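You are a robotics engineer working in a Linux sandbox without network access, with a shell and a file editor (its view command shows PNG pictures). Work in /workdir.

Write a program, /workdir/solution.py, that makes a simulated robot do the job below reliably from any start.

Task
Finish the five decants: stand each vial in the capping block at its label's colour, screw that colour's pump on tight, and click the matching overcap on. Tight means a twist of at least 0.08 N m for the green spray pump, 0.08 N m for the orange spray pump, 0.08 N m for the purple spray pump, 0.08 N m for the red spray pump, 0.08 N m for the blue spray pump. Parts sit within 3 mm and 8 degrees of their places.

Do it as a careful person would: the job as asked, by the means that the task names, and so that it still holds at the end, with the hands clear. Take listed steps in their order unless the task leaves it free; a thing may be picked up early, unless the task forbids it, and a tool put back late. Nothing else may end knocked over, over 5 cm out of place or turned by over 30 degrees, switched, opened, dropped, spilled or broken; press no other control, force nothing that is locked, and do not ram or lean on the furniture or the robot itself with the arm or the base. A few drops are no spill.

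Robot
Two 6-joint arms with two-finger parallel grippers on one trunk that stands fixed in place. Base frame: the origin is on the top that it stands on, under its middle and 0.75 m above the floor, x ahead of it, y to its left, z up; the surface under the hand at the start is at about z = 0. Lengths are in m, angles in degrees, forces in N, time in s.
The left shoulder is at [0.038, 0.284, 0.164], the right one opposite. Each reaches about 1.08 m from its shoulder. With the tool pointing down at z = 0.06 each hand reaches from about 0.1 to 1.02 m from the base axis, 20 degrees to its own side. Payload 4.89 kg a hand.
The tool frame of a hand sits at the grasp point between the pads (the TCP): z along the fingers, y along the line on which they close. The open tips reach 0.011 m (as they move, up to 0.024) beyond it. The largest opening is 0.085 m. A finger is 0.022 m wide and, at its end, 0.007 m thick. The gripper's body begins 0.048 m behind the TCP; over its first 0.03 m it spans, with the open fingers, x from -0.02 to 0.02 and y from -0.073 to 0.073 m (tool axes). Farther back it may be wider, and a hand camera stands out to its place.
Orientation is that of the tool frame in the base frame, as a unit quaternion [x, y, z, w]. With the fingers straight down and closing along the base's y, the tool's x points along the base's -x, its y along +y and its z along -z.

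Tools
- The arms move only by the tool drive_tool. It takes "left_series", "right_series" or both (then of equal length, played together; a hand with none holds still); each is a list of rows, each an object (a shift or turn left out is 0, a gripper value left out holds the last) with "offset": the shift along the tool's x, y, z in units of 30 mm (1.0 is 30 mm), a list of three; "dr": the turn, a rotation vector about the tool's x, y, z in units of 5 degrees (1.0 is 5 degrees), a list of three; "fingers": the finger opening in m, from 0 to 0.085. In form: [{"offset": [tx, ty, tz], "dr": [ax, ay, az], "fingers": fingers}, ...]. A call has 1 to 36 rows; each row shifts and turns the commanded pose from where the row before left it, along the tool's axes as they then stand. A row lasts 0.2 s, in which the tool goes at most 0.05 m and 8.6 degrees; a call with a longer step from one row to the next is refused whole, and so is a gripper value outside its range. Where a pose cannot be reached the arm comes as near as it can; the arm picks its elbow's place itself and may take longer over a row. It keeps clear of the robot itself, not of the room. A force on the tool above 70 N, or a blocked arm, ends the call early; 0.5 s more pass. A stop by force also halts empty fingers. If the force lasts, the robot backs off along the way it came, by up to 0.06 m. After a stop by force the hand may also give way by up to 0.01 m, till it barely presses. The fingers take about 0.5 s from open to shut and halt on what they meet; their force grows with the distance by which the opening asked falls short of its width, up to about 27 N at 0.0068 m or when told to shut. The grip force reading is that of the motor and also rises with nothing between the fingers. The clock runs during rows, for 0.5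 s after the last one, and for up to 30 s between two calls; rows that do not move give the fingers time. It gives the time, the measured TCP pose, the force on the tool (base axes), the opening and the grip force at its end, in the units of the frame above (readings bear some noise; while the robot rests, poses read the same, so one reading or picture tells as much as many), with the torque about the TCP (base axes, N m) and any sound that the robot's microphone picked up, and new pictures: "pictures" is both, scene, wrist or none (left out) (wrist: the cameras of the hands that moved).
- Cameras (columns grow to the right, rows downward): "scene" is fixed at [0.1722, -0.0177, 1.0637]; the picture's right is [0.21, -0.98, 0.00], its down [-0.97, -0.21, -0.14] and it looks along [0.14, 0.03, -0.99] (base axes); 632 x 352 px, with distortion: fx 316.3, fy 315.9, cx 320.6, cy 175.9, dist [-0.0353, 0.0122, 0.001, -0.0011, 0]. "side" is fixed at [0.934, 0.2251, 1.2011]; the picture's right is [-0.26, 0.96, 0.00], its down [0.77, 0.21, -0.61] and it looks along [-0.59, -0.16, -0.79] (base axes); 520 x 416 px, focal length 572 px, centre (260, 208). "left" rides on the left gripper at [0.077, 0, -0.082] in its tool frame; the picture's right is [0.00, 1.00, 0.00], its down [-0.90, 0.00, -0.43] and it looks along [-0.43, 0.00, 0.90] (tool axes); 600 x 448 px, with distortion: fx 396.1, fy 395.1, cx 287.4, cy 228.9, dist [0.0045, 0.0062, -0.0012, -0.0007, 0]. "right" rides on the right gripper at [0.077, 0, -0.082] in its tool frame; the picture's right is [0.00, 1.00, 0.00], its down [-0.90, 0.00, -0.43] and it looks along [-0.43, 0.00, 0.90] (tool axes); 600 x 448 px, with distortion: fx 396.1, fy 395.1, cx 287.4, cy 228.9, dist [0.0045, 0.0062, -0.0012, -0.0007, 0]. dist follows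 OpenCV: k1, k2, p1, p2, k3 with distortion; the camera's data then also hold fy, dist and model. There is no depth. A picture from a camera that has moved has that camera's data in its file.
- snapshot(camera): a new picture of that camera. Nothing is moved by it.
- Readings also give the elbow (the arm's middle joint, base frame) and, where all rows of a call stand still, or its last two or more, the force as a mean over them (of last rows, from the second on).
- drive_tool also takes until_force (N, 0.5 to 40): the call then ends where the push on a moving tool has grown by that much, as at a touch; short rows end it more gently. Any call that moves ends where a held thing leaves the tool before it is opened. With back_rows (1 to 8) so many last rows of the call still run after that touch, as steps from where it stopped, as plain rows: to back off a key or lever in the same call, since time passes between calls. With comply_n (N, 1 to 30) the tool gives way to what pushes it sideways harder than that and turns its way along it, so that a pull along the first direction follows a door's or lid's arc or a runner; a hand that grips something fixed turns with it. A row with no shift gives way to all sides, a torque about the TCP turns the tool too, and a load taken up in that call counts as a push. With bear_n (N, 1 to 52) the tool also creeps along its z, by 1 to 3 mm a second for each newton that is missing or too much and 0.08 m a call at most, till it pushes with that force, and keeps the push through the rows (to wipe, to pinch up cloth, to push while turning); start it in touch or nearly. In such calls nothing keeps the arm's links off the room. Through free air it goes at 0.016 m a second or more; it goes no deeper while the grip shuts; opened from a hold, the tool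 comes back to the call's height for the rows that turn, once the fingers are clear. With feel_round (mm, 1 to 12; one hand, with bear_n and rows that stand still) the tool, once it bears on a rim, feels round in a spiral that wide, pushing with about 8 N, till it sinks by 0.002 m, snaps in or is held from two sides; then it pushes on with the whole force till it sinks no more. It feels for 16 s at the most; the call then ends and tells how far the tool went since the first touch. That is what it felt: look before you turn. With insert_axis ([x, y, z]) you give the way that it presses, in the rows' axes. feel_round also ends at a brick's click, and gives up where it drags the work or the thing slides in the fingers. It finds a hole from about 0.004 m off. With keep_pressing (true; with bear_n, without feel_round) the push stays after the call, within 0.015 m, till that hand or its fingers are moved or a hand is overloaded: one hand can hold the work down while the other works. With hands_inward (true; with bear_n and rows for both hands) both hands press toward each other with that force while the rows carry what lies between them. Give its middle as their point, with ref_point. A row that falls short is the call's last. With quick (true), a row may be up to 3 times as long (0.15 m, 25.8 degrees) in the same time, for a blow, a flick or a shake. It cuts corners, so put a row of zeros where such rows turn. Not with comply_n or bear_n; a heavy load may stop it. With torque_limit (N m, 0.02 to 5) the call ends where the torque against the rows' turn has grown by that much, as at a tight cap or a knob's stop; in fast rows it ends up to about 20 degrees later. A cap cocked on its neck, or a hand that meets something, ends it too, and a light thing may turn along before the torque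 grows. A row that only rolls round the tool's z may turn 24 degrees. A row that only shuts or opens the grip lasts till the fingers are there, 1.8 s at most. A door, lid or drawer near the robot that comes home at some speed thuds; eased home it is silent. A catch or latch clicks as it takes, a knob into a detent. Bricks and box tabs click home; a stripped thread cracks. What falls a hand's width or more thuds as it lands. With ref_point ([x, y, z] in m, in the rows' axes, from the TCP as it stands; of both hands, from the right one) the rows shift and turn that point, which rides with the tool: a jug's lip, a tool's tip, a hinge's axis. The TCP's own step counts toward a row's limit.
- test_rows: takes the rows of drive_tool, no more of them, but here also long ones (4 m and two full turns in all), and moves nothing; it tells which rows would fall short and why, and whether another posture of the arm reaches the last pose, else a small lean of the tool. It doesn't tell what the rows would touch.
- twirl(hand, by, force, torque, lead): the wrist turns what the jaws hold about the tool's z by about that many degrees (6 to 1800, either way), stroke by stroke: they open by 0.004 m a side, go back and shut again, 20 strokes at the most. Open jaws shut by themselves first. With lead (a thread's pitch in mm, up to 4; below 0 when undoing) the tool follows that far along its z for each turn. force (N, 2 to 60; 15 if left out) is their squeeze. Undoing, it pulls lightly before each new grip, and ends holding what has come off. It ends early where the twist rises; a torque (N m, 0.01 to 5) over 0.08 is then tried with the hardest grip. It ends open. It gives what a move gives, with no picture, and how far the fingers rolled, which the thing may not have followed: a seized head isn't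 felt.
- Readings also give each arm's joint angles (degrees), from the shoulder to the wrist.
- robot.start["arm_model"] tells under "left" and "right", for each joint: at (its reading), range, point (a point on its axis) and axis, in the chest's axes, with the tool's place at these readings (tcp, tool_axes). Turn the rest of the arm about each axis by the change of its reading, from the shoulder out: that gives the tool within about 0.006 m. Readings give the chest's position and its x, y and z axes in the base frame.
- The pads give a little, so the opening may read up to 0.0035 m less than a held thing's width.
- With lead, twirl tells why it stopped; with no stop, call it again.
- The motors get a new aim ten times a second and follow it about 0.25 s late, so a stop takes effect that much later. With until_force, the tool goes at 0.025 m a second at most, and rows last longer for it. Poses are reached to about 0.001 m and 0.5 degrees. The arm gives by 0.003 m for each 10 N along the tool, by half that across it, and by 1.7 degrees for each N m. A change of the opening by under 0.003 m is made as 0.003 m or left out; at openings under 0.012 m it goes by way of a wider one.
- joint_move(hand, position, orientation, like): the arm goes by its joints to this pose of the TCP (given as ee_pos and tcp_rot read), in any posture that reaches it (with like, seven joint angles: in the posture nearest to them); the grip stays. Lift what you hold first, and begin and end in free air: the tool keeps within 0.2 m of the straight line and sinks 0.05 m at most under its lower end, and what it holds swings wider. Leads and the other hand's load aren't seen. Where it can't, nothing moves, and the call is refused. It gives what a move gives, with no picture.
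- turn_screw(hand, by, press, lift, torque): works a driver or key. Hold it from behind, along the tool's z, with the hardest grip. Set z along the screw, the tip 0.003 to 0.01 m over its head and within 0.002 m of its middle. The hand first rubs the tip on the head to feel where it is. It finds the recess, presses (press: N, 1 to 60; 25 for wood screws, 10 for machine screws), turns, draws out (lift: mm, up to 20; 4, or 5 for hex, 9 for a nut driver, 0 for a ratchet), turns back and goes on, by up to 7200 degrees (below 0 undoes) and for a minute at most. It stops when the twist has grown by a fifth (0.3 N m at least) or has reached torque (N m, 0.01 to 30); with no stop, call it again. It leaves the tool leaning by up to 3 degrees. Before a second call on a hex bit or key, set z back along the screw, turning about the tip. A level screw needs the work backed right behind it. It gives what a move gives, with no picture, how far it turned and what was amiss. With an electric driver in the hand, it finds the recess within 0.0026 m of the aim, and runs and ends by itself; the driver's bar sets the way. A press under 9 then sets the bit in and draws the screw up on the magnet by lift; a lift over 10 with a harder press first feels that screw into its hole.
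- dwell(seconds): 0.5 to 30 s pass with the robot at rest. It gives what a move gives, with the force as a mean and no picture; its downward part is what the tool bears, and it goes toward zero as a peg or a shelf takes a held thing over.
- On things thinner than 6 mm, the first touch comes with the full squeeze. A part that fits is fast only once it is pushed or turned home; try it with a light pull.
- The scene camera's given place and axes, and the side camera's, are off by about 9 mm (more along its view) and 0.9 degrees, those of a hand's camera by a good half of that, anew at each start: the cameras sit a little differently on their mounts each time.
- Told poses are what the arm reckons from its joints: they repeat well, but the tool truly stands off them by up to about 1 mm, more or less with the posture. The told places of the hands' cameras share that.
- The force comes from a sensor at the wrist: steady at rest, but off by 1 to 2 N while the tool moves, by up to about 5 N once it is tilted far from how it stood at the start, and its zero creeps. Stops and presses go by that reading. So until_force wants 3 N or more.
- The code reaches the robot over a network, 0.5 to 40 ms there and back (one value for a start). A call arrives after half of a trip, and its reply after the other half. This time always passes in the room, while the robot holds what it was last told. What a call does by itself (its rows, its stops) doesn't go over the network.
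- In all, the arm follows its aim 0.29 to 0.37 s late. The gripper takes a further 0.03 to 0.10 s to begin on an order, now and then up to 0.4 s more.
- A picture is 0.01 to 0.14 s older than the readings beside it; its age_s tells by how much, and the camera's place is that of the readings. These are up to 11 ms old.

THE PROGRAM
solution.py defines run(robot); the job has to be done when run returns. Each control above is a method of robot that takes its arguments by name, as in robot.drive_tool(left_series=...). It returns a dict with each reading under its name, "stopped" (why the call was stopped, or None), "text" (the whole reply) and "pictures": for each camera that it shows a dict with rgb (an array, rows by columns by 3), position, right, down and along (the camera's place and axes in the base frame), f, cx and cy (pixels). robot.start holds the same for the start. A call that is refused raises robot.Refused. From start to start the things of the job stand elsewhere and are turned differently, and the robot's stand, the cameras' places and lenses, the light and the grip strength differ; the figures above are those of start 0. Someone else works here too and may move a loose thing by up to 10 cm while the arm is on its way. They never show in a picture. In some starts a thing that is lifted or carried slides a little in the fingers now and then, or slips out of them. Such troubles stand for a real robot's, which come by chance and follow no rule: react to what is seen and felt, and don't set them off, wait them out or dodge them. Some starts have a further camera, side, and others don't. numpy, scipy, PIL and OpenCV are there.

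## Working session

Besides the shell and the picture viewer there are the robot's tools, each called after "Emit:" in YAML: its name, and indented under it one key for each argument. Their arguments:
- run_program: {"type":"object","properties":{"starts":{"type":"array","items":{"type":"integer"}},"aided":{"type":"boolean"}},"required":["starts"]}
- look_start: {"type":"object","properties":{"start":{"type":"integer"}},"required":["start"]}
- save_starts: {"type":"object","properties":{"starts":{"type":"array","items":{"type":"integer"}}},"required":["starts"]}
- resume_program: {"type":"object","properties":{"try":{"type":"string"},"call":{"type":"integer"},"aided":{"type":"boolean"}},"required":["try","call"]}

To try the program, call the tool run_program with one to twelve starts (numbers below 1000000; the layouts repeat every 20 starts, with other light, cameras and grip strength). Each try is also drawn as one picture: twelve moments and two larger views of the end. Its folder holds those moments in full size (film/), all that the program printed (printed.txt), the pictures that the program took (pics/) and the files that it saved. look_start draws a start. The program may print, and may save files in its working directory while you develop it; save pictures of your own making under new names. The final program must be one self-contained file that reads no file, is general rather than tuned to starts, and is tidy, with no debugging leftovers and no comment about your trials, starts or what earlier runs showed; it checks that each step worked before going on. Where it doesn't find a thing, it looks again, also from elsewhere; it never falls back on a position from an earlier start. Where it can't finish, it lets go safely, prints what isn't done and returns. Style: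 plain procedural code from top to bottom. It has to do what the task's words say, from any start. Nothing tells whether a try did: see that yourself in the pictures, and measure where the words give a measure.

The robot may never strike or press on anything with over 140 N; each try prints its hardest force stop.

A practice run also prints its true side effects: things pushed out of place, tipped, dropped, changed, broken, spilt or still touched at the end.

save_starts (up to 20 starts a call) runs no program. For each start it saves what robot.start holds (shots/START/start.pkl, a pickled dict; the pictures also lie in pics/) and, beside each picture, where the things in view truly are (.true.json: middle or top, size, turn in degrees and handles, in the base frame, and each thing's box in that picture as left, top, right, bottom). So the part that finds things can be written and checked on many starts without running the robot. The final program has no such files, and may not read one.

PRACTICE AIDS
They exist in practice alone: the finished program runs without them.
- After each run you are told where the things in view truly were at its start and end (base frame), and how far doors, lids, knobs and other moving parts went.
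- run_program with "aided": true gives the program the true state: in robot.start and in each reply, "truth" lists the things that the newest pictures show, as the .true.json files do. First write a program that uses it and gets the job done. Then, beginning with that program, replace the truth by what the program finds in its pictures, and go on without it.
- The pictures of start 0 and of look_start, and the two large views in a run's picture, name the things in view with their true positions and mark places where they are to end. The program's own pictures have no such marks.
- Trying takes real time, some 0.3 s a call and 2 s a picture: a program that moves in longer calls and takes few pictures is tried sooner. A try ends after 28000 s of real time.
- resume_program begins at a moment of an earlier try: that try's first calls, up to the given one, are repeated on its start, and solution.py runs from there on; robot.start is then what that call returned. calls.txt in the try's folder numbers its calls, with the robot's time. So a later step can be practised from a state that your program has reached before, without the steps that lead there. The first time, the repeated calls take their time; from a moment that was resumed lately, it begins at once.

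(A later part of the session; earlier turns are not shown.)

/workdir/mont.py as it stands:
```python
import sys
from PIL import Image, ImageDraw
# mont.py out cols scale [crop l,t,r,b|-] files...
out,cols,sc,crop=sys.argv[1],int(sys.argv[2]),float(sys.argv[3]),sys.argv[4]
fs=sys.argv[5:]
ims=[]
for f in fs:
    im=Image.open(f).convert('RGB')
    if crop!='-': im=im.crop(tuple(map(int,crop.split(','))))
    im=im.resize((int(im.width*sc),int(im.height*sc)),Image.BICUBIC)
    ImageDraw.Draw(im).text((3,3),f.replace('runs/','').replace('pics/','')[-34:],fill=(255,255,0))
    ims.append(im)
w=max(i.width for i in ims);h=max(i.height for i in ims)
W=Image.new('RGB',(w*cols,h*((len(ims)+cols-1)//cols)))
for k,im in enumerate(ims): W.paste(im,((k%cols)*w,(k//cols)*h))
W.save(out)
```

View /workdir/v/a.png

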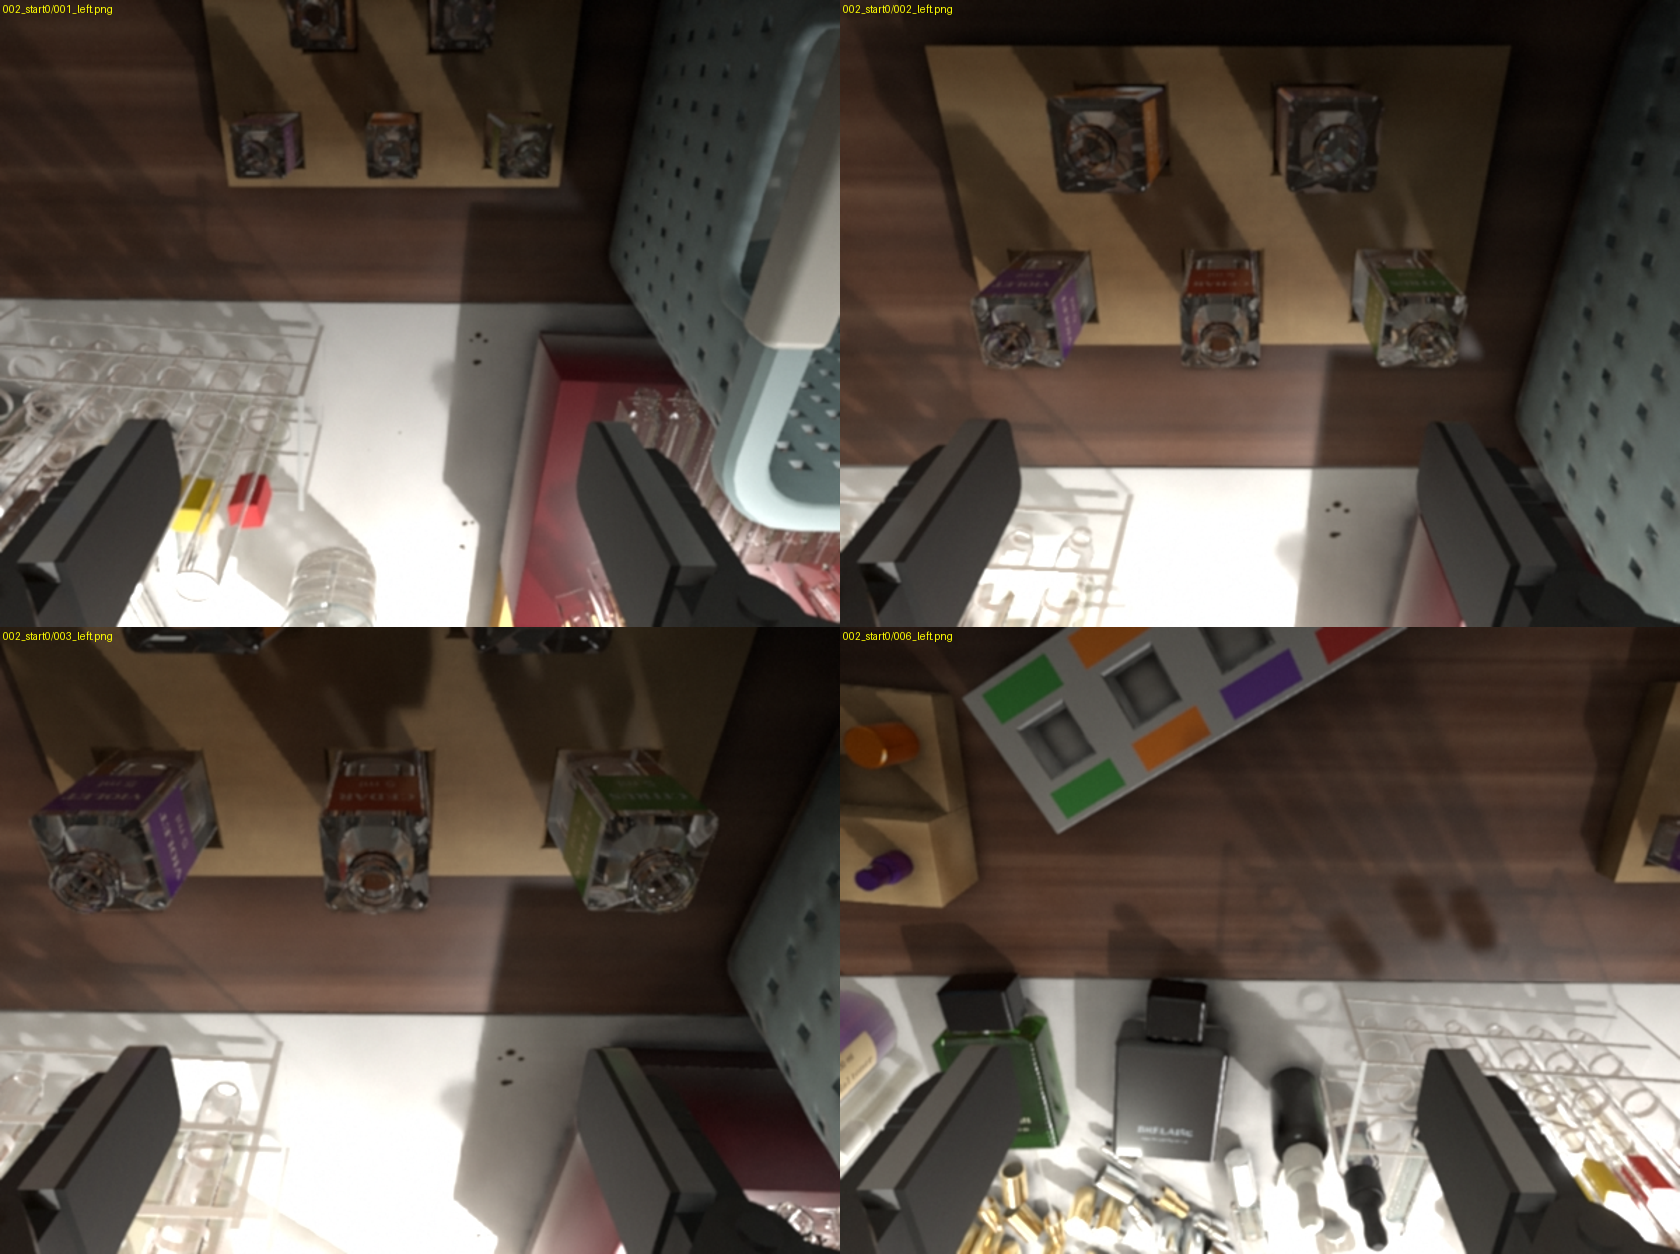

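View /workdir/v/b.png

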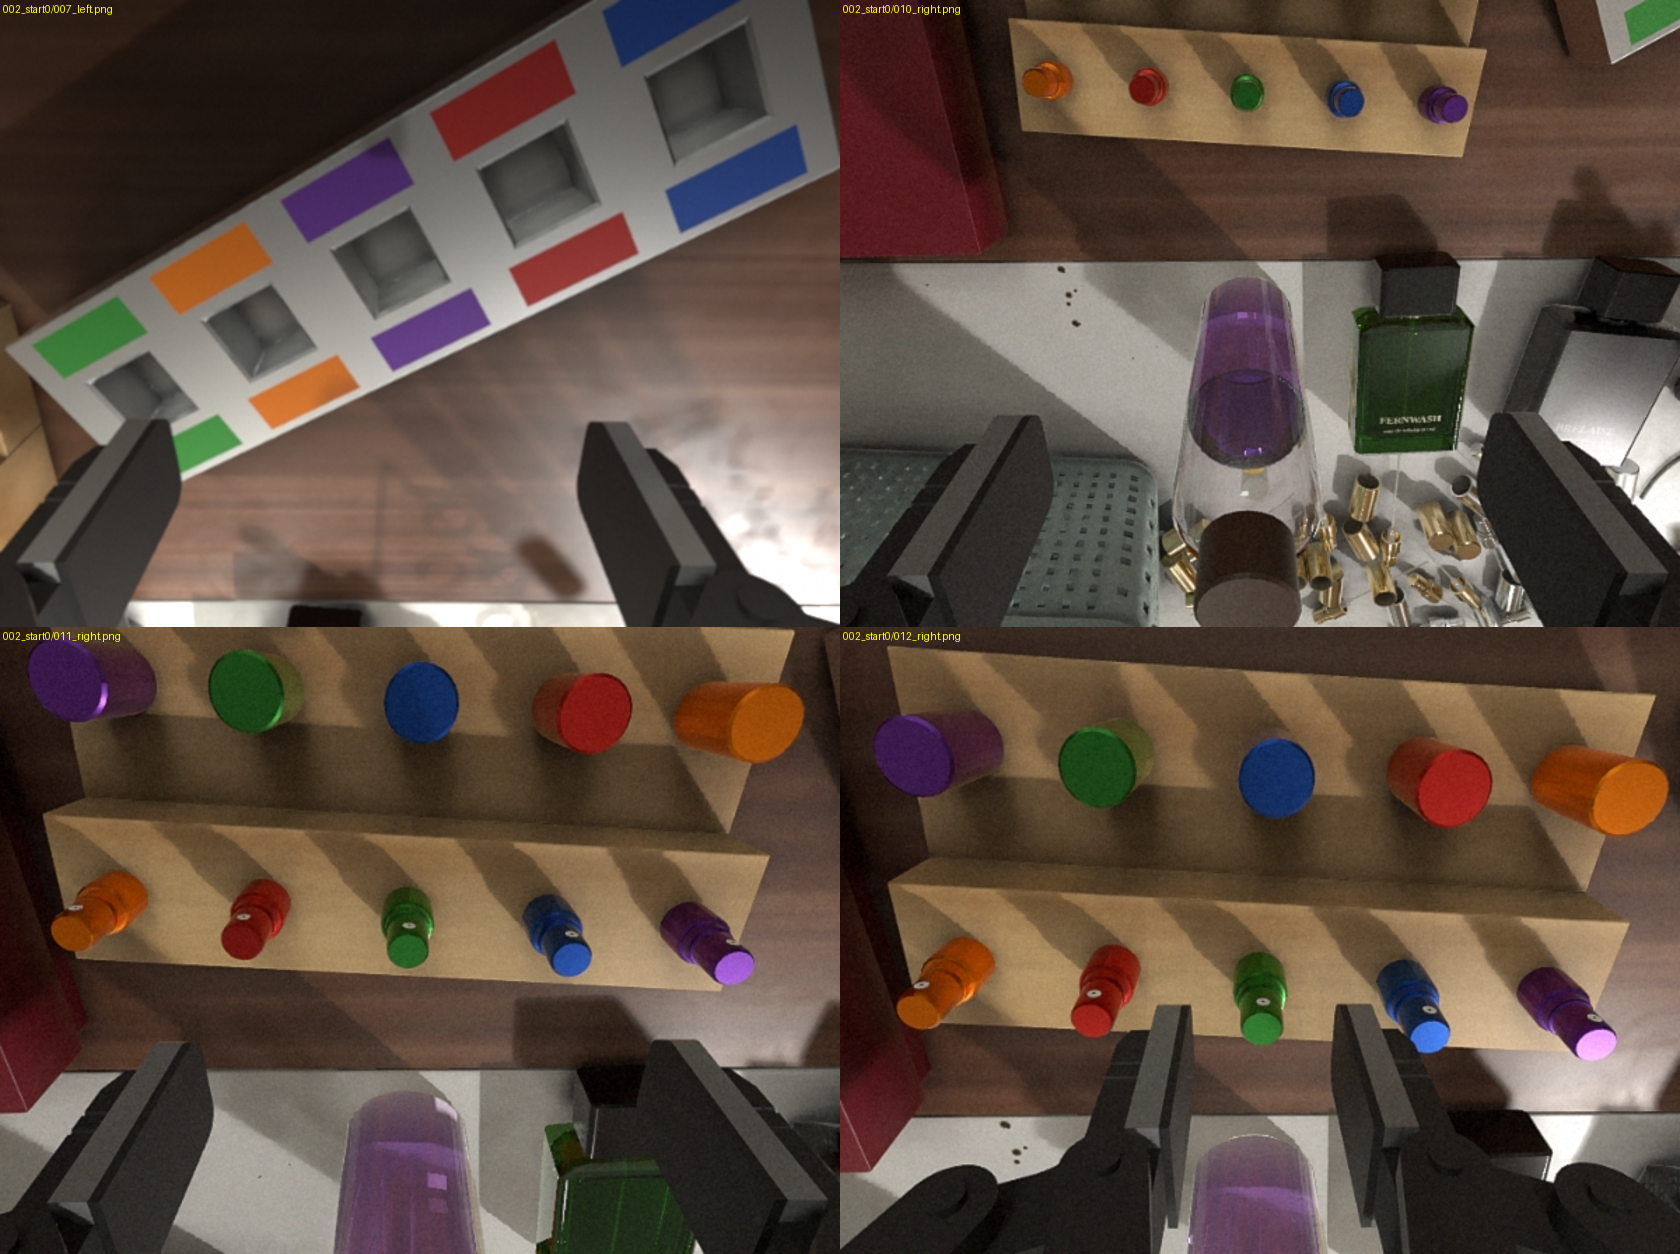

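```bash
cd /workdir; cat > lib0.py <<'E'
import numpy as np, pickle, json, os
from scipy.spatial.transform import Rotation as Rot
S={}
LOG=open('log.txt','w')
def log(*a): print(*a,file=LOG,flush=True)
def R_of(yaw,tilt=0,roll=0):
    return Rot.from_euler('z',yaw,degrees=True)*Rot.from_euler('x',180,degrees=True)*Rot.from_euler('y',tilt,degrees=True)*Rot.from_euler('x',roll,degrees=True)
def pose(h):
    r=S['r']; return np.array(r[h+'_ee_pos']),Rot.from_quat(r[h+'_tcp_rot'])
def rows(h,p,R,f=None,step=0.04,frm=None):
    p0,R0=frm or pose(h)
    rv=(R0.inv()*R).as_rotvec(); n=int(max(1,np.ceil(np.linalg.norm(p-p0)/step),np.ceil(np.degrees(np.linalg.norm(rv))/8)))
    out=[]
    for i in range(n):
        Ri=R0*Rot.from_rotvec(rv*i/n)
        row={'offset':list(Ri.inv().apply((p-p0)/n)/0.03),'dr':list(np.degrees(rv)/n/5)}
        if f is not None: row['fingers']=f
        out.append(row)
    return out
def brief(h,r,tag=''):
    p,R=np.array(r[h+'_ee_pos']),Rot.from_quat(r[h+'_tcp_rot']); M=R.as_matrix()
    extra=[l for l in r['text'].split('\n') if not l.startswith(('left','right','chest','clock'))]
    log(f"{r['clock']:.1f} {tag} {h} p={np.round(p*1000,1).tolist()} yaw={np.degrees(np.arctan2(M[1,0],M[0,0])):.1f} z={np.round(np.degrees(M[:2,2]),1).tolist()} F={r[h+'_ft_force']} T={r[h+'_wrist_torque']} w={r[h+'_grip_width']} g={r[h+'_gripper_force']} stop={r['stopped']} {extra}")
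def drive(h,rw,tag='',**k):
    r=S['robot'].drive_tool(**{h+'_series':rw},**k); S['r']=r; brief(h,r,tag); keep(r,tag); return r
def keep(r,tag):
    S['n']=S.get('n',0)+1
    if r.get('pictures'):
        pickle.dump(r,open(f"r{S['n']:03d}_{tag.replace(' ','_')}.pkl",'wb'))
def go(h,p,R,f=None,pic=None,tag='',step=0.04,still=0,**k):
    if pic: k['pictures']=pic
    log('   want',np.round(np.array(p)*1000,1).tolist())
    return drive(h,rows(h,np.array(p,float),R,f,step)+[{}]*still,tag,**k)
def init(robot):
    S['robot']=robot; S['r']=robot.start
    S['T']={t['name']:t for t in robot.start.get('truth',[])}
E
cat lib0.py - > solution.py <<'E'
def run(robot):
    init(robot); print(os.getcwd())
    c=np.array([0.195,0.111,0.032])
    def view(h,c,yaw,dist,tilt=0,roll=0,f=None,tag='v'):
        R=R_of(yaw,tilt,roll)
        cam=np.array([0.077,0,-0.082]); al=np.array([-0.429,0,0.903]); dn=np.array([-0.903,0,-0.429])
        p=c-R.apply(cam+dist*(al-0.15*dn))
        return go(h,p,R,f,pic='both' if tag=='w' else 'wrist',tag=tag,still=1)
    go('left',[0.3,0.25,0.3],R_of(180),pic='wrist',tag='survey')
    for yaw,d,t in [(180,0.3,0),(209,0.2,0),(209,0.2,-15),(130,0.2,0),(80,0.2,0),(29,0.2,0),(29,0.2,10),(29,0.3,0)]:
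        view('left',c,yaw,d,t)
    go('left',[0.3,0.25,0.3],R_of(100),pic='both',tag='x')
    go('left',[0.33,0.40,0.3],R_of(180),pic='wrist',tag='x')
    go('left',[0.30,0.36,0.3],R_of(270),pic='wrist',tag='x')
    go('left',[0.28,0.42,0.35],R_of(270,10),pic='wrist',tag='x')
    # precision
    go('right',[0.3,-0.11,0.25],R_of(180),pic='wrist',tag='survey')
    for k in range(3): drive('right',[{}],'zero')
    for k in range(6): drive('right',[{'offset':[0.01,0,0]}],'x+.3')
    for k in range(6): drive('right',[{'offset':[-0.01,0,0]}],'x-.3')
    for k in range(4): drive('right',[{'offset':[0,0.01,0]}],'y+.3')
    drive('right',[{'offset':[0,0,1]}]*3,'down')
    drive('right',[{}]*3,'zero')
    drive('right',[{'offset':[0,0,-1]}]*3,'up')
    drive('right',[{}]*3,'zero')
    for yaw,d,t in [(209,0.2,0),(270,0.2,0),(300,0.2,0)]:
        view('right',c,yaw,d,t)
    robot.snapshot(camera='side')
E
```

```text
(no output)
```

Emit:
run_program:
  starts: [0]
  aided: true

```text
start 0: the program ran to its end; ended at 54 s after 41 calls; force stops 0; side effects: none; picture: runs/003_start0/film.png
truly, at the start (base frame, m): capping block middle [0.195, 0.111, 0.016], turned 119.0 degrees; citrus decant vial middle [0.28, 0.434, 0.034], turned -89.0 degrees; amber decant vial middle [0.233, 0.352, 0.034], turned -89.0 degrees; violet decant vial middle [0.281, 0.326, 0.034], turned -89.0 degrees; cedar decant vial middle [0.281, 0.38, 0.034], turned -89.0 degrees; marine decant vial middle [0.232, 0.406, 0.034], turned -89.0 degrees; green spray pump middle [0.285, -0.113, 0.036], turned -94.0 degrees; green overcap middle [0.233, -0.147, 0.034], turned -94.0 degrees; orange spray pump middle [0.28, -0.187, 0.036], turned -94.0 degrees; orange overcap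 middle [0.24, -0.036, 0.034], turned -94.0 degrees; purple spray pump middle [0.289, -0.039, 0.036], turned -94.0 degrees; purple overcap middle [0.23, -0.184, 0.034], turned -94.0 degrees; red spray pump middle [0.282, -0.15, 0.036], turned -94.0 degrees; red overcap middle [0.237, -0.073, 0.034], turned -94.0 degrees; blue spray pump middle [0.287, -0.076, 0.036], turned -94.0 degrees; blue overcap middle [0.235, -0.11, 0.034], turned -94.0 degrees
truly, at the end (base frame, m): capping block middle [0.195, 0.111, 0.016], turned 119.0 degrees; citrus decant vial middle [0.28, 0.434, 0.034], turned -89.0 degrees; amber decant vial middle [0.233, 0.352, 0.034], turned -89.0 degrees; violet decant vial middle [0.281, 0.326, 0.034], turned -89.0 degrees; cedar decant vial middle [0.281, 0.38, 0.034], turned -89.0 degrees; marine decant vial middle [0.232, 0.406, 0.034], turned -89.0 degrees; green spray pump middle [0.285, -0.113, 0.036], turned -94.0 degrees; green overcap middle [0.233, -0.147, 0.034], turned -94.0 degrees; orange spray pump middle [0.28, -0.187, 0.036], turned -94.0 degrees; orange overcap middle [0.24, -0.036, 0.034], turned -94.0 degrees; purple spray pump middle [0.289, -0.039, 0.036], turned -94.0 degrees; purple overcap middle [0.23, -0.184, 0.034], turned -94.0 degrees; red spray pump middle [0.282, -0.15, 0.036], turned -94.0 degrees; red overcap middle [0.237, -0.073, 0.034], turned -94.0 degrees; blue spray pump middle [0.287, -0.076, 0.036], turned -94.0 degrees; blue overcap middle [0.235, -0.11, 0.034], turned -94.0 degrees
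/workdir/runs/003_start0
```

```bash
cd /workdir/runs/003_start0; cut -c1-150 log.txt; ls . pics | tr '\n' ' '; cd ../..; python3 mont.py v/a.png 4 0.75 - $(ls runs/003_start0/pics/*.png | tail -n +5)
```

```text
   want [300.0, 250.0, 300.0]
1.9 survey left p=[299.7, 250.0, 299.2] yaw=-180.0 z=[0.2, -0.1] F=[-0.2, -0.1, -0.4] T=[0.02, -0.02, -0.01] w=0.0853 g=0.0 stop=None []
   want [183.9, 111.0, 240.2]
3.7 v left p=[183.0, 111.4, 240.9] yaw=-180.0 z=[-0.3, 0.1] F=[0.4, 0.0, 0.3] T=[0.0, 0.06, 0.02] w=0.0853 g=0.2 stop=None []
   want [211.0, 119.9, 143.5]
5.3 v left p=[211.4, 120.0, 143.9] yaw=-150.8 z=[-0.3, 0.1] F=[0.3, -0.2, 0.8] T=[0.0, 0.04, -0.01] w=0.0853 g=0.0 stop=None []
   want [185.2, 105.6, 144.4]
6.5 v left p=[185.4, 105.0, 144.7] yaw=-151.1 z=[13.4, 7.2] F=[-0.9, -0.7, -0.2] T=[0.1, -0.11, 0.0] w=0.0853 g=0.0 stop=None []
   want [206.8, 97.0, 143.5]
9.5 v left p=[206.8, 97.5, 143.0] yaw=129.8 z=[-0.3, -0.0] F=[0.1, 0.1, 0.7] T=[-0.02, 0.04, -0.01] w=0.0853 g=0.1 stop=None []
   want [191.8, 93.0, 143.5]
11.8 v left p=[191.8, 93.1, 143.1] yaw=80.0 z=[0.1, -0.1] F=[0.5, -0.5, 0.4] T=[0.07, 0.09, 0.01] w=0.0853 g=0.0 stop=None []
   want [179.0, 102.1, 143.5]
14.0 v left p=[179.1, 101.4, 143.7] yaw=29.2 z=[-0.0, -0.4] F=[0.2, 0.1, 1.2] T=[0.0, 0.02, 0.0] w=0.0853 g=0.1 stop=None []
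   want [162.3, 92.9, 138.6]
15.2 v left p=[162.5, 93.4, 139.0] yaw=28.8 z=[9.0, 5.2] F=[0.1, -0.3, 0.3] T=[0.03, 0.02, 0.01] w=0.0853 g=0.0 stop=None []
   want [204.7, 116.4, 240.2]
16.6 v left p=[204.6, 116.6, 240.5] yaw=29.3 z=[-0.2, -0.1] F=[0.6, -0.1, -0.5] T=[0.0, 0.08, -0.01] w=0.0853 g=0.2 stop=None []
   want [300.0, 250.0, 300.0]
19.0 x left p=[300.6, 249.8, 300.2] yaw=99.8 z=[-0.1, -0.3] F=[-0.6, 0.2, 0.7] T=[-0.04, -0.09, 0.0] w=0.0853 g=0.0 stop=None []
   want [330.0, 400.0, 300.0]
21.8 x left p=[331.3, 399.9, 299.8] yaw=-179.8 z=[0.3, 0.2] F=[-0.2, 0.4, 0.2] T=[-0.05, -0.04, -0.01] w=0.0853 g=0.1 stop=None []
   want [300.0, 360.0, 300.0]
24.9 x left p=[298.9, 360.3, 299.9] yaw=-90.3 z=[-0.2, 0.2] F=[-0.4, -0.5, 0.2] T=[0.07, -0.04, 0.0] w=0.0853 g=0.0 stop=None []
   want [280.0, 420.0, 350.0]
26.1 x left p=[280.2, 420.1, 350.0] yaw=-90.0 z=[0.2, -10.2] F=[0.3, 1.1, 0.1] T=[-0.13, 0.05, -0.02] w=0.0853 g=0.0 stop=None []
   want [300.0, -110.0, 250.0]
28.1 survey right p=[299.8, -110.4, 250.3] yaw=-180.0 z=[0.1, -0.1] F=[-0.4, -0.6, 0.7] T=[0.11, -0.05, 0.01] w=0.0853 g=0.1 stop=None []
28.9 zero right p=[300.3, -110.6, 250.5] yaw=180.0 z=[-0.1, 0.0] F=[-0.4, -0.5, 0.7] T=[0.09, -0.05, 0.01] w=0.0853 g=0.1 stop=None []
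29.7 zero right p=[300.3, -110.6, 250.5] yaw=180.0 z=[0.0, 0.0] F=[-0.7, -0.7, 0.4] T=[0.11, -0.09, 0.0] w=0.0853 g=0.1 stop=None []
30.5 zero right p=[300.3, -110.6, 250.5] yaw=180.0 z=[0.0, 0.0] F=[-0.7, -0.6, 0.3] T=[0.1, -0.09, 0.0] w=0.0853 g=0.0 stop=None []
31.3 x+.3 right p=[300.3, -110.6, 250.5] yaw=180.0 z=[0.0, 0.0] F=[-0.8, -0.7, 0.3] T=[0.12, -0.11, 0.01] w=0.0853 g=0.0 stop=None []
32.1 x+.3 right p=[298.9, -109.9, 250.5] yaw=180.0 z=[0.0, 0.0] F=[-0.4, -1.1, 0.3] T=[0.16, -0.05, 0.0] w=0.0853 g=0.1 stop=None []
32.9 x+.3 right p=[299.0, -109.9, 250.5] yaw=180.0 z=[0.0, 0.0] F=[-0.2, -1.0, 0.2] T=[0.16, -0.02, 0.0] w=0.0853 g=0.0 stop=None []
33.7 x+.3 right p=[299.0, -109.9, 250.5] yaw=180.0 z=[0.0, 0.0] F=[-0.1, -1.0, 0.2] T=[0.16, -0.01, 0.0] w=0.0853 g=0.0 stop=None []
34.5 x+.3 right p=[298.9, -109.9, 250.5] yaw=180.0 z=[0.0, 0.0] F=[-0.3, -1.1, 0.2] T=[0.17, -0.03, 0.0] w=0.0853 g=0.0 stop=None []
35.3 x+.3 right p=[298.1, -110.0, 250.1] yaw=180.0 z=[0.0, 0.0] F=[0.1, -1.1, -0.1] T=[0.18, 0.01, 0.0] w=0.0853 g=0.1 stop=None []
36.1 x-.3 right p=[298.2, -110.0, 250.2] yaw=180.0 z=[0.0, 0.0] F=[0.0, -1.1, 0.1] T=[0.17, -0.01, 0.0] w=0.0853 g=0.0 stop=None []
36.9 x-.3 right p=[299.1, -109.9, 250.2] yaw=180.0 z=[0.0, 0.0] F=[-0.7, -1.4, 0.0] T=[0.21, -0.09, 0.0] w=0.0853 g=0.0 stop=None []
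37.7 x-.3 right p=[299.0, -109.9, 250.1] yaw=180.0 z=[0.0, 0.0] F=[-0.4, -1.4, 0.0] T=[0.23, -0.06, 0.0] w=0.0853 g=0.1 stop=None []
38.5 x-.3 right p=[299.0, -109.9, 250.1] yaw=180.0 z=[0.0, 0.0] F=[-0.6, -1.2, 0.1] T=[0.2, -0.08, 0.0] w=0.0853 g=0.1 stop=None []
39.3 x-.3 right p=[300.2, -110.5, 250.2] yaw=180.0 z=[-0.1, 0.0] F=[-1.1, -0.9, 0.1] T=[0.13, -0.16, 0.0] w=0.0853 g=0.0 stop=None []
40.1 x-.3 right p=[300.2, -110.5, 250.2] yaw=180.0 z=[0.0, 0.0] F=[-1.0, -1.0, 0.1] T=[0.15, -0.15, 0.0] w=0.0853 g=0.1 stop=None []
40.9 y+.3 right p=[300.1, -109.5, 250.5] yaw=180.0 z=[0.0, 0.0] F=[-1.1, -1.1, 0.4] T=[0.18, -0.15, 0.0] w=0.0853 g=0.1 stop=None []
41.7 y+.3 right p=[300.1, -109.6, 250.4] yaw=180.0 z=[0.0, 0.0] F=[-0.9, -1.0, 0.1] T=[0.16, -0.13, 0.0] w=0.0853 g=0.0 stop=None []
42.5 y+.3 right p=[300.1, -109.6, 250.4] yaw=180.0 z=[0.0, 0.0] F=[-1.0, -1.0, 0.2] T=[0.17, -0.14, -0.01] w=0.0853 g=0.0 stop=None []
43.3 y+.3 right p=[300.1, -109.6, 250.4] yaw=180.0 z=[0.0, 0.0] F=[-0.9, -1.1, 0.2] T=[0.17, -0.13, 0.0] w=0.0853 g=0.0 stop=None []
44.5 down right p=[300.7, -109.4, 160.2] yaw=180.0 z=[-0.1, 0.0] F=[-0.6, -1.2, 0.8] T=[0.19, -0.1, 0.0] w=0.0853 g=0.0 stop=None []
45.7 zero right p=[300.3, -109.0, 160.5] yaw=180.0 z=[0.0, 0.0] F=[-1.1, -0.6, 0.6] T=[0.1, -0.16, 0.01] w=0.0853 g=0.1 stop=None []
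46.9 up right p=[299.7, -109.1, 250.5] yaw=180.0 z=[0.0, 0.1] F=[-0.7, -1.0, -0.5] T=[0.16, -0.09, 0.0] w=0.0853 g=0.0 stop=None []
48.1 zero right p=[299.8, -109.1, 250.1] yaw=180.0 z=[0.0, 0.0] F=[-0.9, -0.9, -0.5] T=[0.14, -0.13, 0.0] w=0.0853 g=0.0 stop=None []
   want [211.0, 119.9, 143.5]
50.3 v right p=[211.2, 119.8, 144.0] yaw=-151.0 z=[0.3, -0.1] F=[-1.0, -2.0, -0.1] T=[0.3, -0.14, 0.01] w=0.0853 g=0.0 stop=None []
   want [195.0, 129.3, 143.5]
52.7 v right p=[195.5, 129.4, 143.1] yaw=-90.0 z=[-0.3, 0.2] F=[-0.2, -0.8, 0.0] T=[0.12, -0.02, 0.0] w=0.0853 g=0.0 stop=None []
   want [185.9, 126.8, 143.5]
54.4 v right p=[185.2, 127.2, 143.8] yaw=-60.0 z=[-0.1, 0.1] F=[-0.2, -0.9, -0.1] T=[0.15, -0.02, 0.01] w=0.0853 g=0.0 stop=None []
.: calls.txt film film.png log.txt pics printed.txt r001_survey.pkl r002_v.pkl r003_v.pkl r004_v.pkl r005_v.pkl r006_v.pkl r007_v.pkl r008_v.pkl r009_v.pkl r010_x.pkl r011_x.pkl r012_x.pkl r013_x.pkl r014_survey.pkl r038_v.pkl r039_v.pkl r040_v.pkl solution.py  pics: 000_left.json 000_left.png 000_right.json 000_right.png 000_scene.json 000_scene.png 000_side.json 000_side.png 001_left.json 001_left.png 002_left.json 002_left.png 003_left.json 003_left.png 005_left.json 005_left.png 006_left.json 006_left.png 007_left.json 007_left.png 009_left.json 009_left.png 010_left.json 010_left.png 011_left.json 011_left.png 012_left.json 012_left.png 012_scene.json 012_scene.png 013_left.json 013_left.png 014_left.json 014_left.png 016_left.json 016_left.png 017_right.json 017_right.png 045_right.json 045_right.png 046_right.json 046_right.png 048_right.json 048_right.png 049_side.json 049_side.png 
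```

View /workdir/v/a.png

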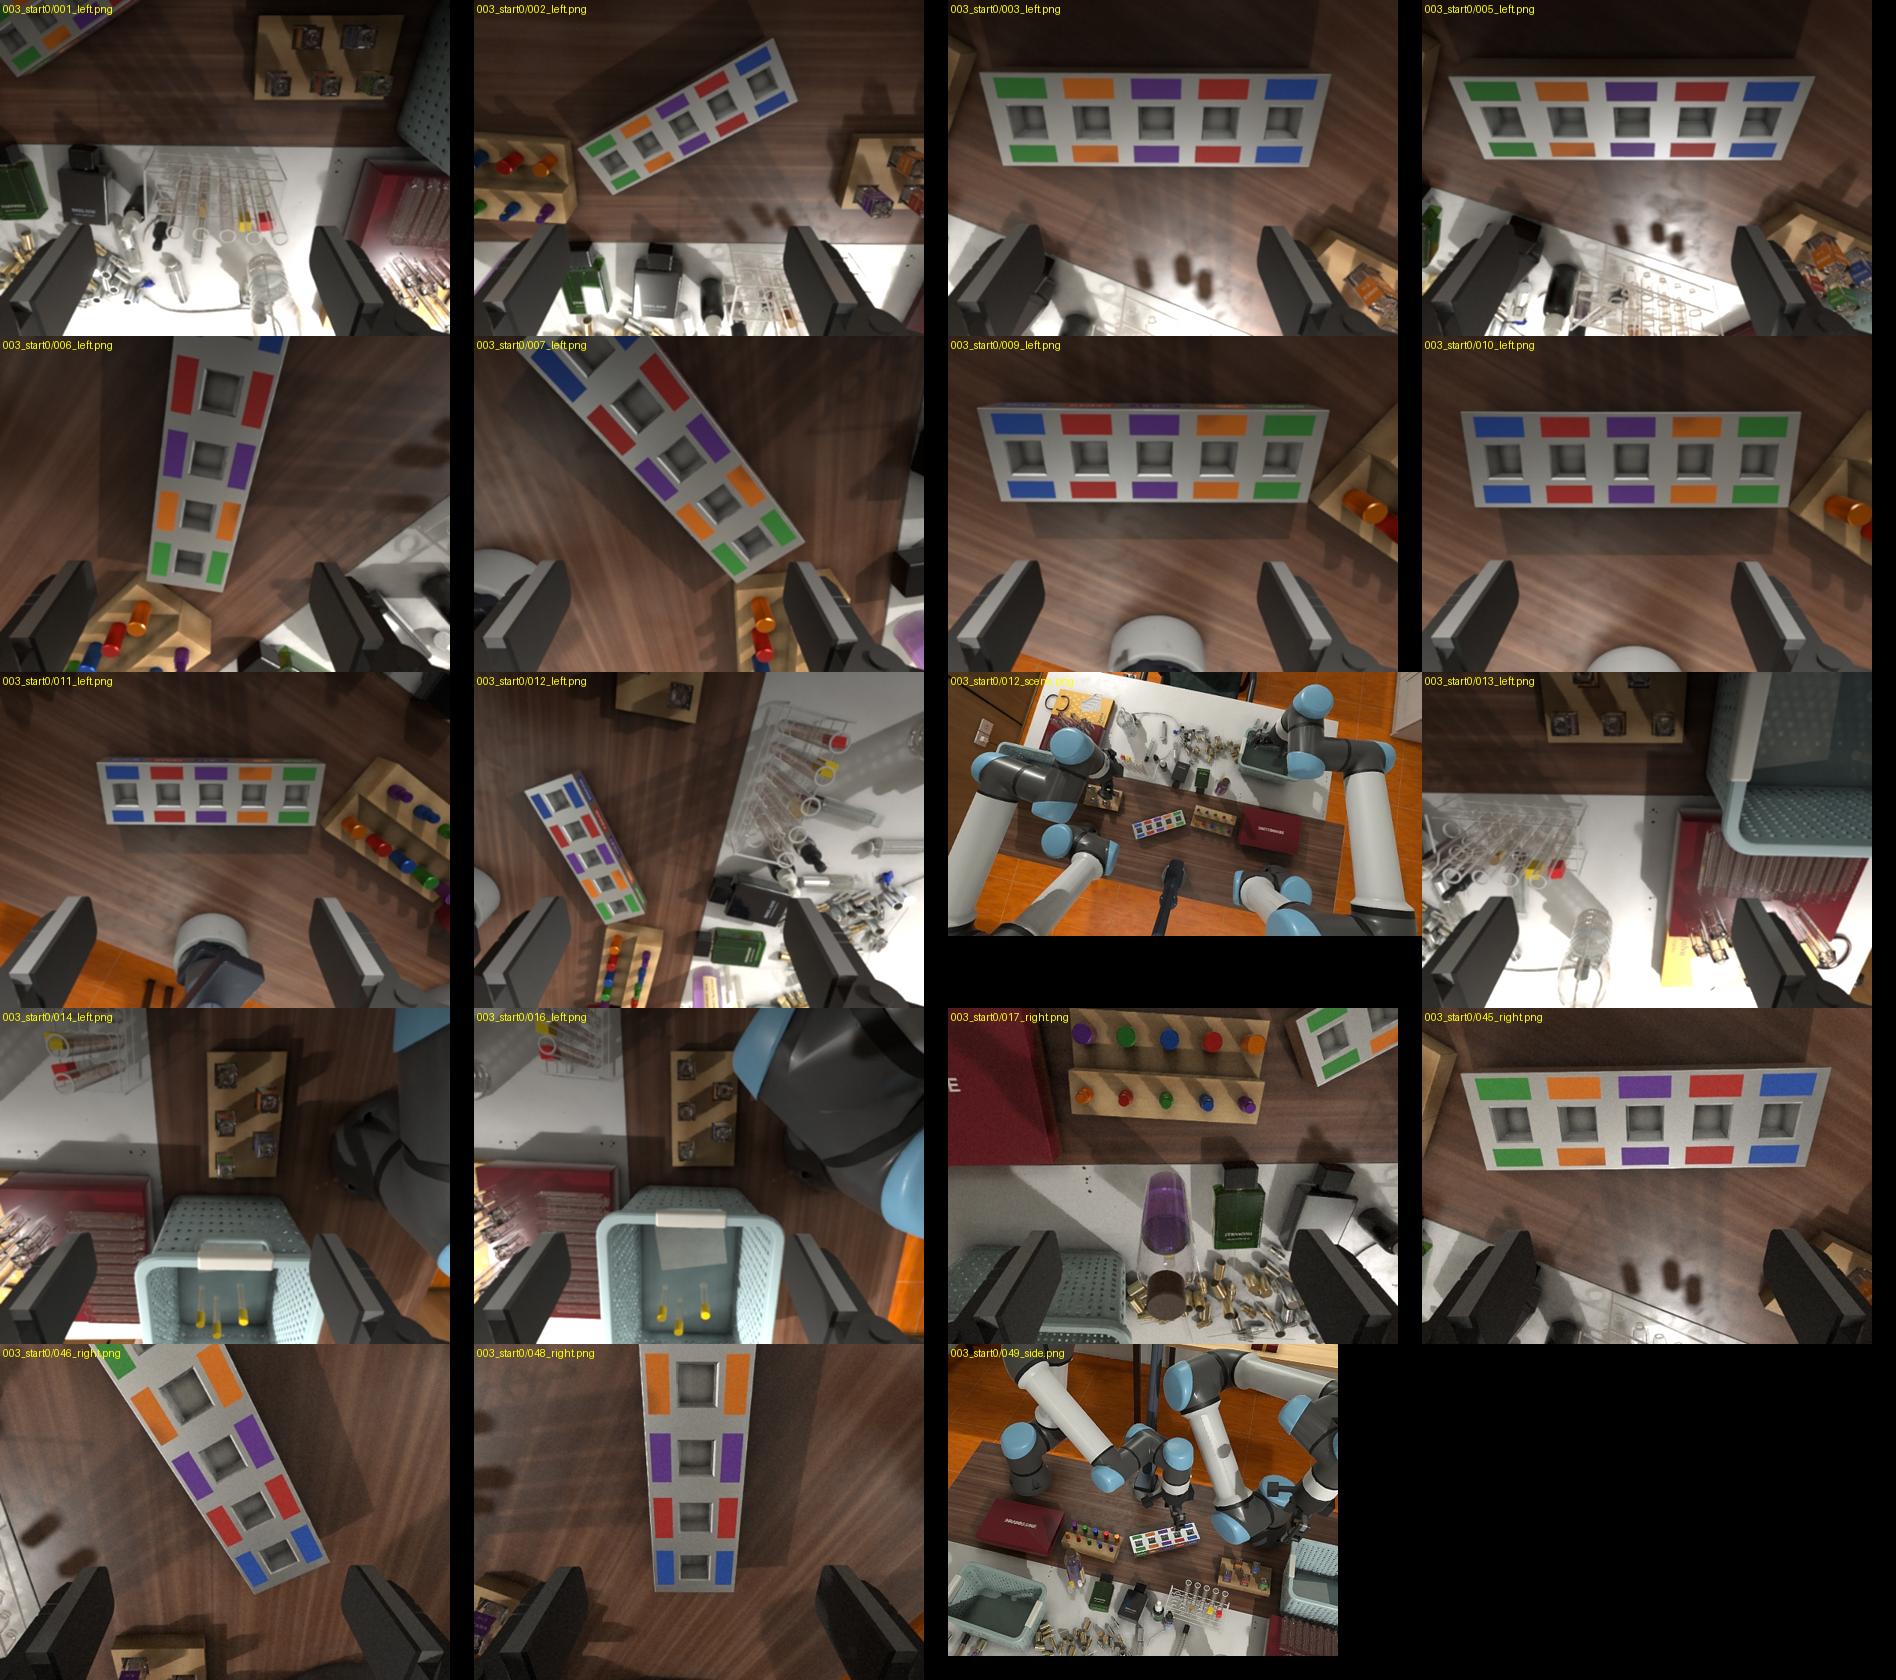

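```bash
cd /workdir; cat > cam0.py <<'E'
import numpy as np, cv2, pickle, glob
from scipy.spatial.transform import Rotation as Rot
from scipy.optimize import least_squares
def camR(p):
    M=np.stack([p['right'],p['down'],p['along']],1); u,_,vt=np.linalg.svd(M); return u@vt
def corrected(p,c):
    R=camR(p); q=dict(p); q['position']=np.array(p['position'])+R@c[:3]
    R=R@Rot.from_rotvec(c[3:6]).as_matrix(); q['right'],q['down'],q['along']=R.T; return q
def proj(p,P):
    d=P-np.array(p['position']); x=d@p['right'];y=d@p['down'];z=d@p['along']
    x=x/z;y=y/z
    if 'dist' in p:
        k1,k2,p1,p2,k3=p['dist']; r2=x*x+y*y; f=1+k1*r2+k2*r2*r2
        x,y=x*f+2*p1*x*y+p2*(r2+2*x*x),y*f+p1*(r2+2*y*y)+2*p2*x*y
    return np.stack([p['f']*x+p['cx'],p.get('fy',p['f'])*y+p['cy']],-1)
def ray(p,uv):
    K=np.array([[p['f'],0,p['cx']],[0,p.get('fy',p['f']),p['cy']],[0,0,1]])
    n=cv2.undistortPoints(np.array(uv,float).reshape(-1,1,2),K,np.array(p.get('dist',np.zeros(5)),float)).reshape(-1,2)
    d=n[:,:1]*p['right']+n[:,1:]*p['down']+p['along']; return d
def onz(p,uv,z):
    d=ray(p,uv); return p['position']+d*((z-p['position'][2])/d[:,2:])
def tri(obs):
    A=np.zeros((3,3));b=np.zeros(3)
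    for p,uv in obs:
        d=ray(p,uv)[0]; d/=np.linalg.norm(d); M=np.eye(3)-np.outer(d,d); A+=M;b+=M@p['position']
    return np.linalg.solve(A,b)
def rect(p,c,yaw,z,w,h,res):
    U,V=np.meshgrid(np.arange(-w,w+1e-9,res),np.arange(-h,h+1e-9,res))
    a=np.radians(yaw); P=np.stack([c[0]+U*np.cos(a)+V*np.sin(a),c[1]+U*np.sin(a)-V*np.cos(a),0*U+z],-1)
    uv=proj(p,P).astype('f4'); return cv2.remap(p['rgb'],uv[...,0],uv[...,1],cv2.INTER_CUBIC)
E
cat > t1.py <<'E'
from cam0 import *
from PIL import Image
def blobs(p):
    im=cv2.GaussianBlur(p['rgb'],(0,0),0.7); hsv=cv2.cvtColor(im,cv2.COLOR_RGB2HSV_FULL).astype(float)
    H=hsv[...,0]*360/256;Sa=hsv[...,1]/255
    out=[]
    for k,(lo,hi) in enumerate([(90,150),(15,40),(255,290),(345,370),(205,235)]):
        m=(((H-lo)%360)<(hi-lo))&(Sa>(0.35 if k in(0,2,4) else 0.55))
        n,lab,st,ce=cv2.connectedComponentsWithStats(m.astype('u1'))
        for i in range(1,n):
            if st[i,4]>150: out.append((k,ce[i],st[i]))
    return out
V=[]
for f in sorted(glob.glob('runs/003_start0/r0*_v.pkl')):
    r=pickle.load(open(f,'rb'))
    for h,p in r['pictures'].items(): V.append((h,p,r))
p=V[6][1]
for k,c,st in blobs(p):
    P=onz(p,c,0.032)[0]-[0.195,0.111,0]; a=np.radians(119)
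    print(k,np.round(1000*np.array([P[0]*np.cos(a)+P[1]*np.sin(a),-P[0]*np.sin(a)+P[1]*np.cos(a)]),1))
im=np.vstack([rect(V[i][1],[0.195,0.111],119,0.032,0.12,0.04,0.0002) for i in (1,6,8)])
for x in range(0,1201,50): im[::4,x]=255
Image.fromarray(im).save('v/a.png')
E
python3 t1.py
```

```text
0 [-81.3 -24.5]
0 [-81.2  20.6]
1 [-38.3 -24.4]
1 [-133.7  -17.9]
1 [-121.7    9.1]
1 [-147.1   31.2]
1 [-38.2  20.7]
2 [  4.9 -24.5]
2 [ 5.  20.4]
3 [ 48.1 -24.6]
3 [48.1 20.4]
3 [-163.6   48. ]
4 [ 91.2 -24.6]
4 [91.2 20.4]
```

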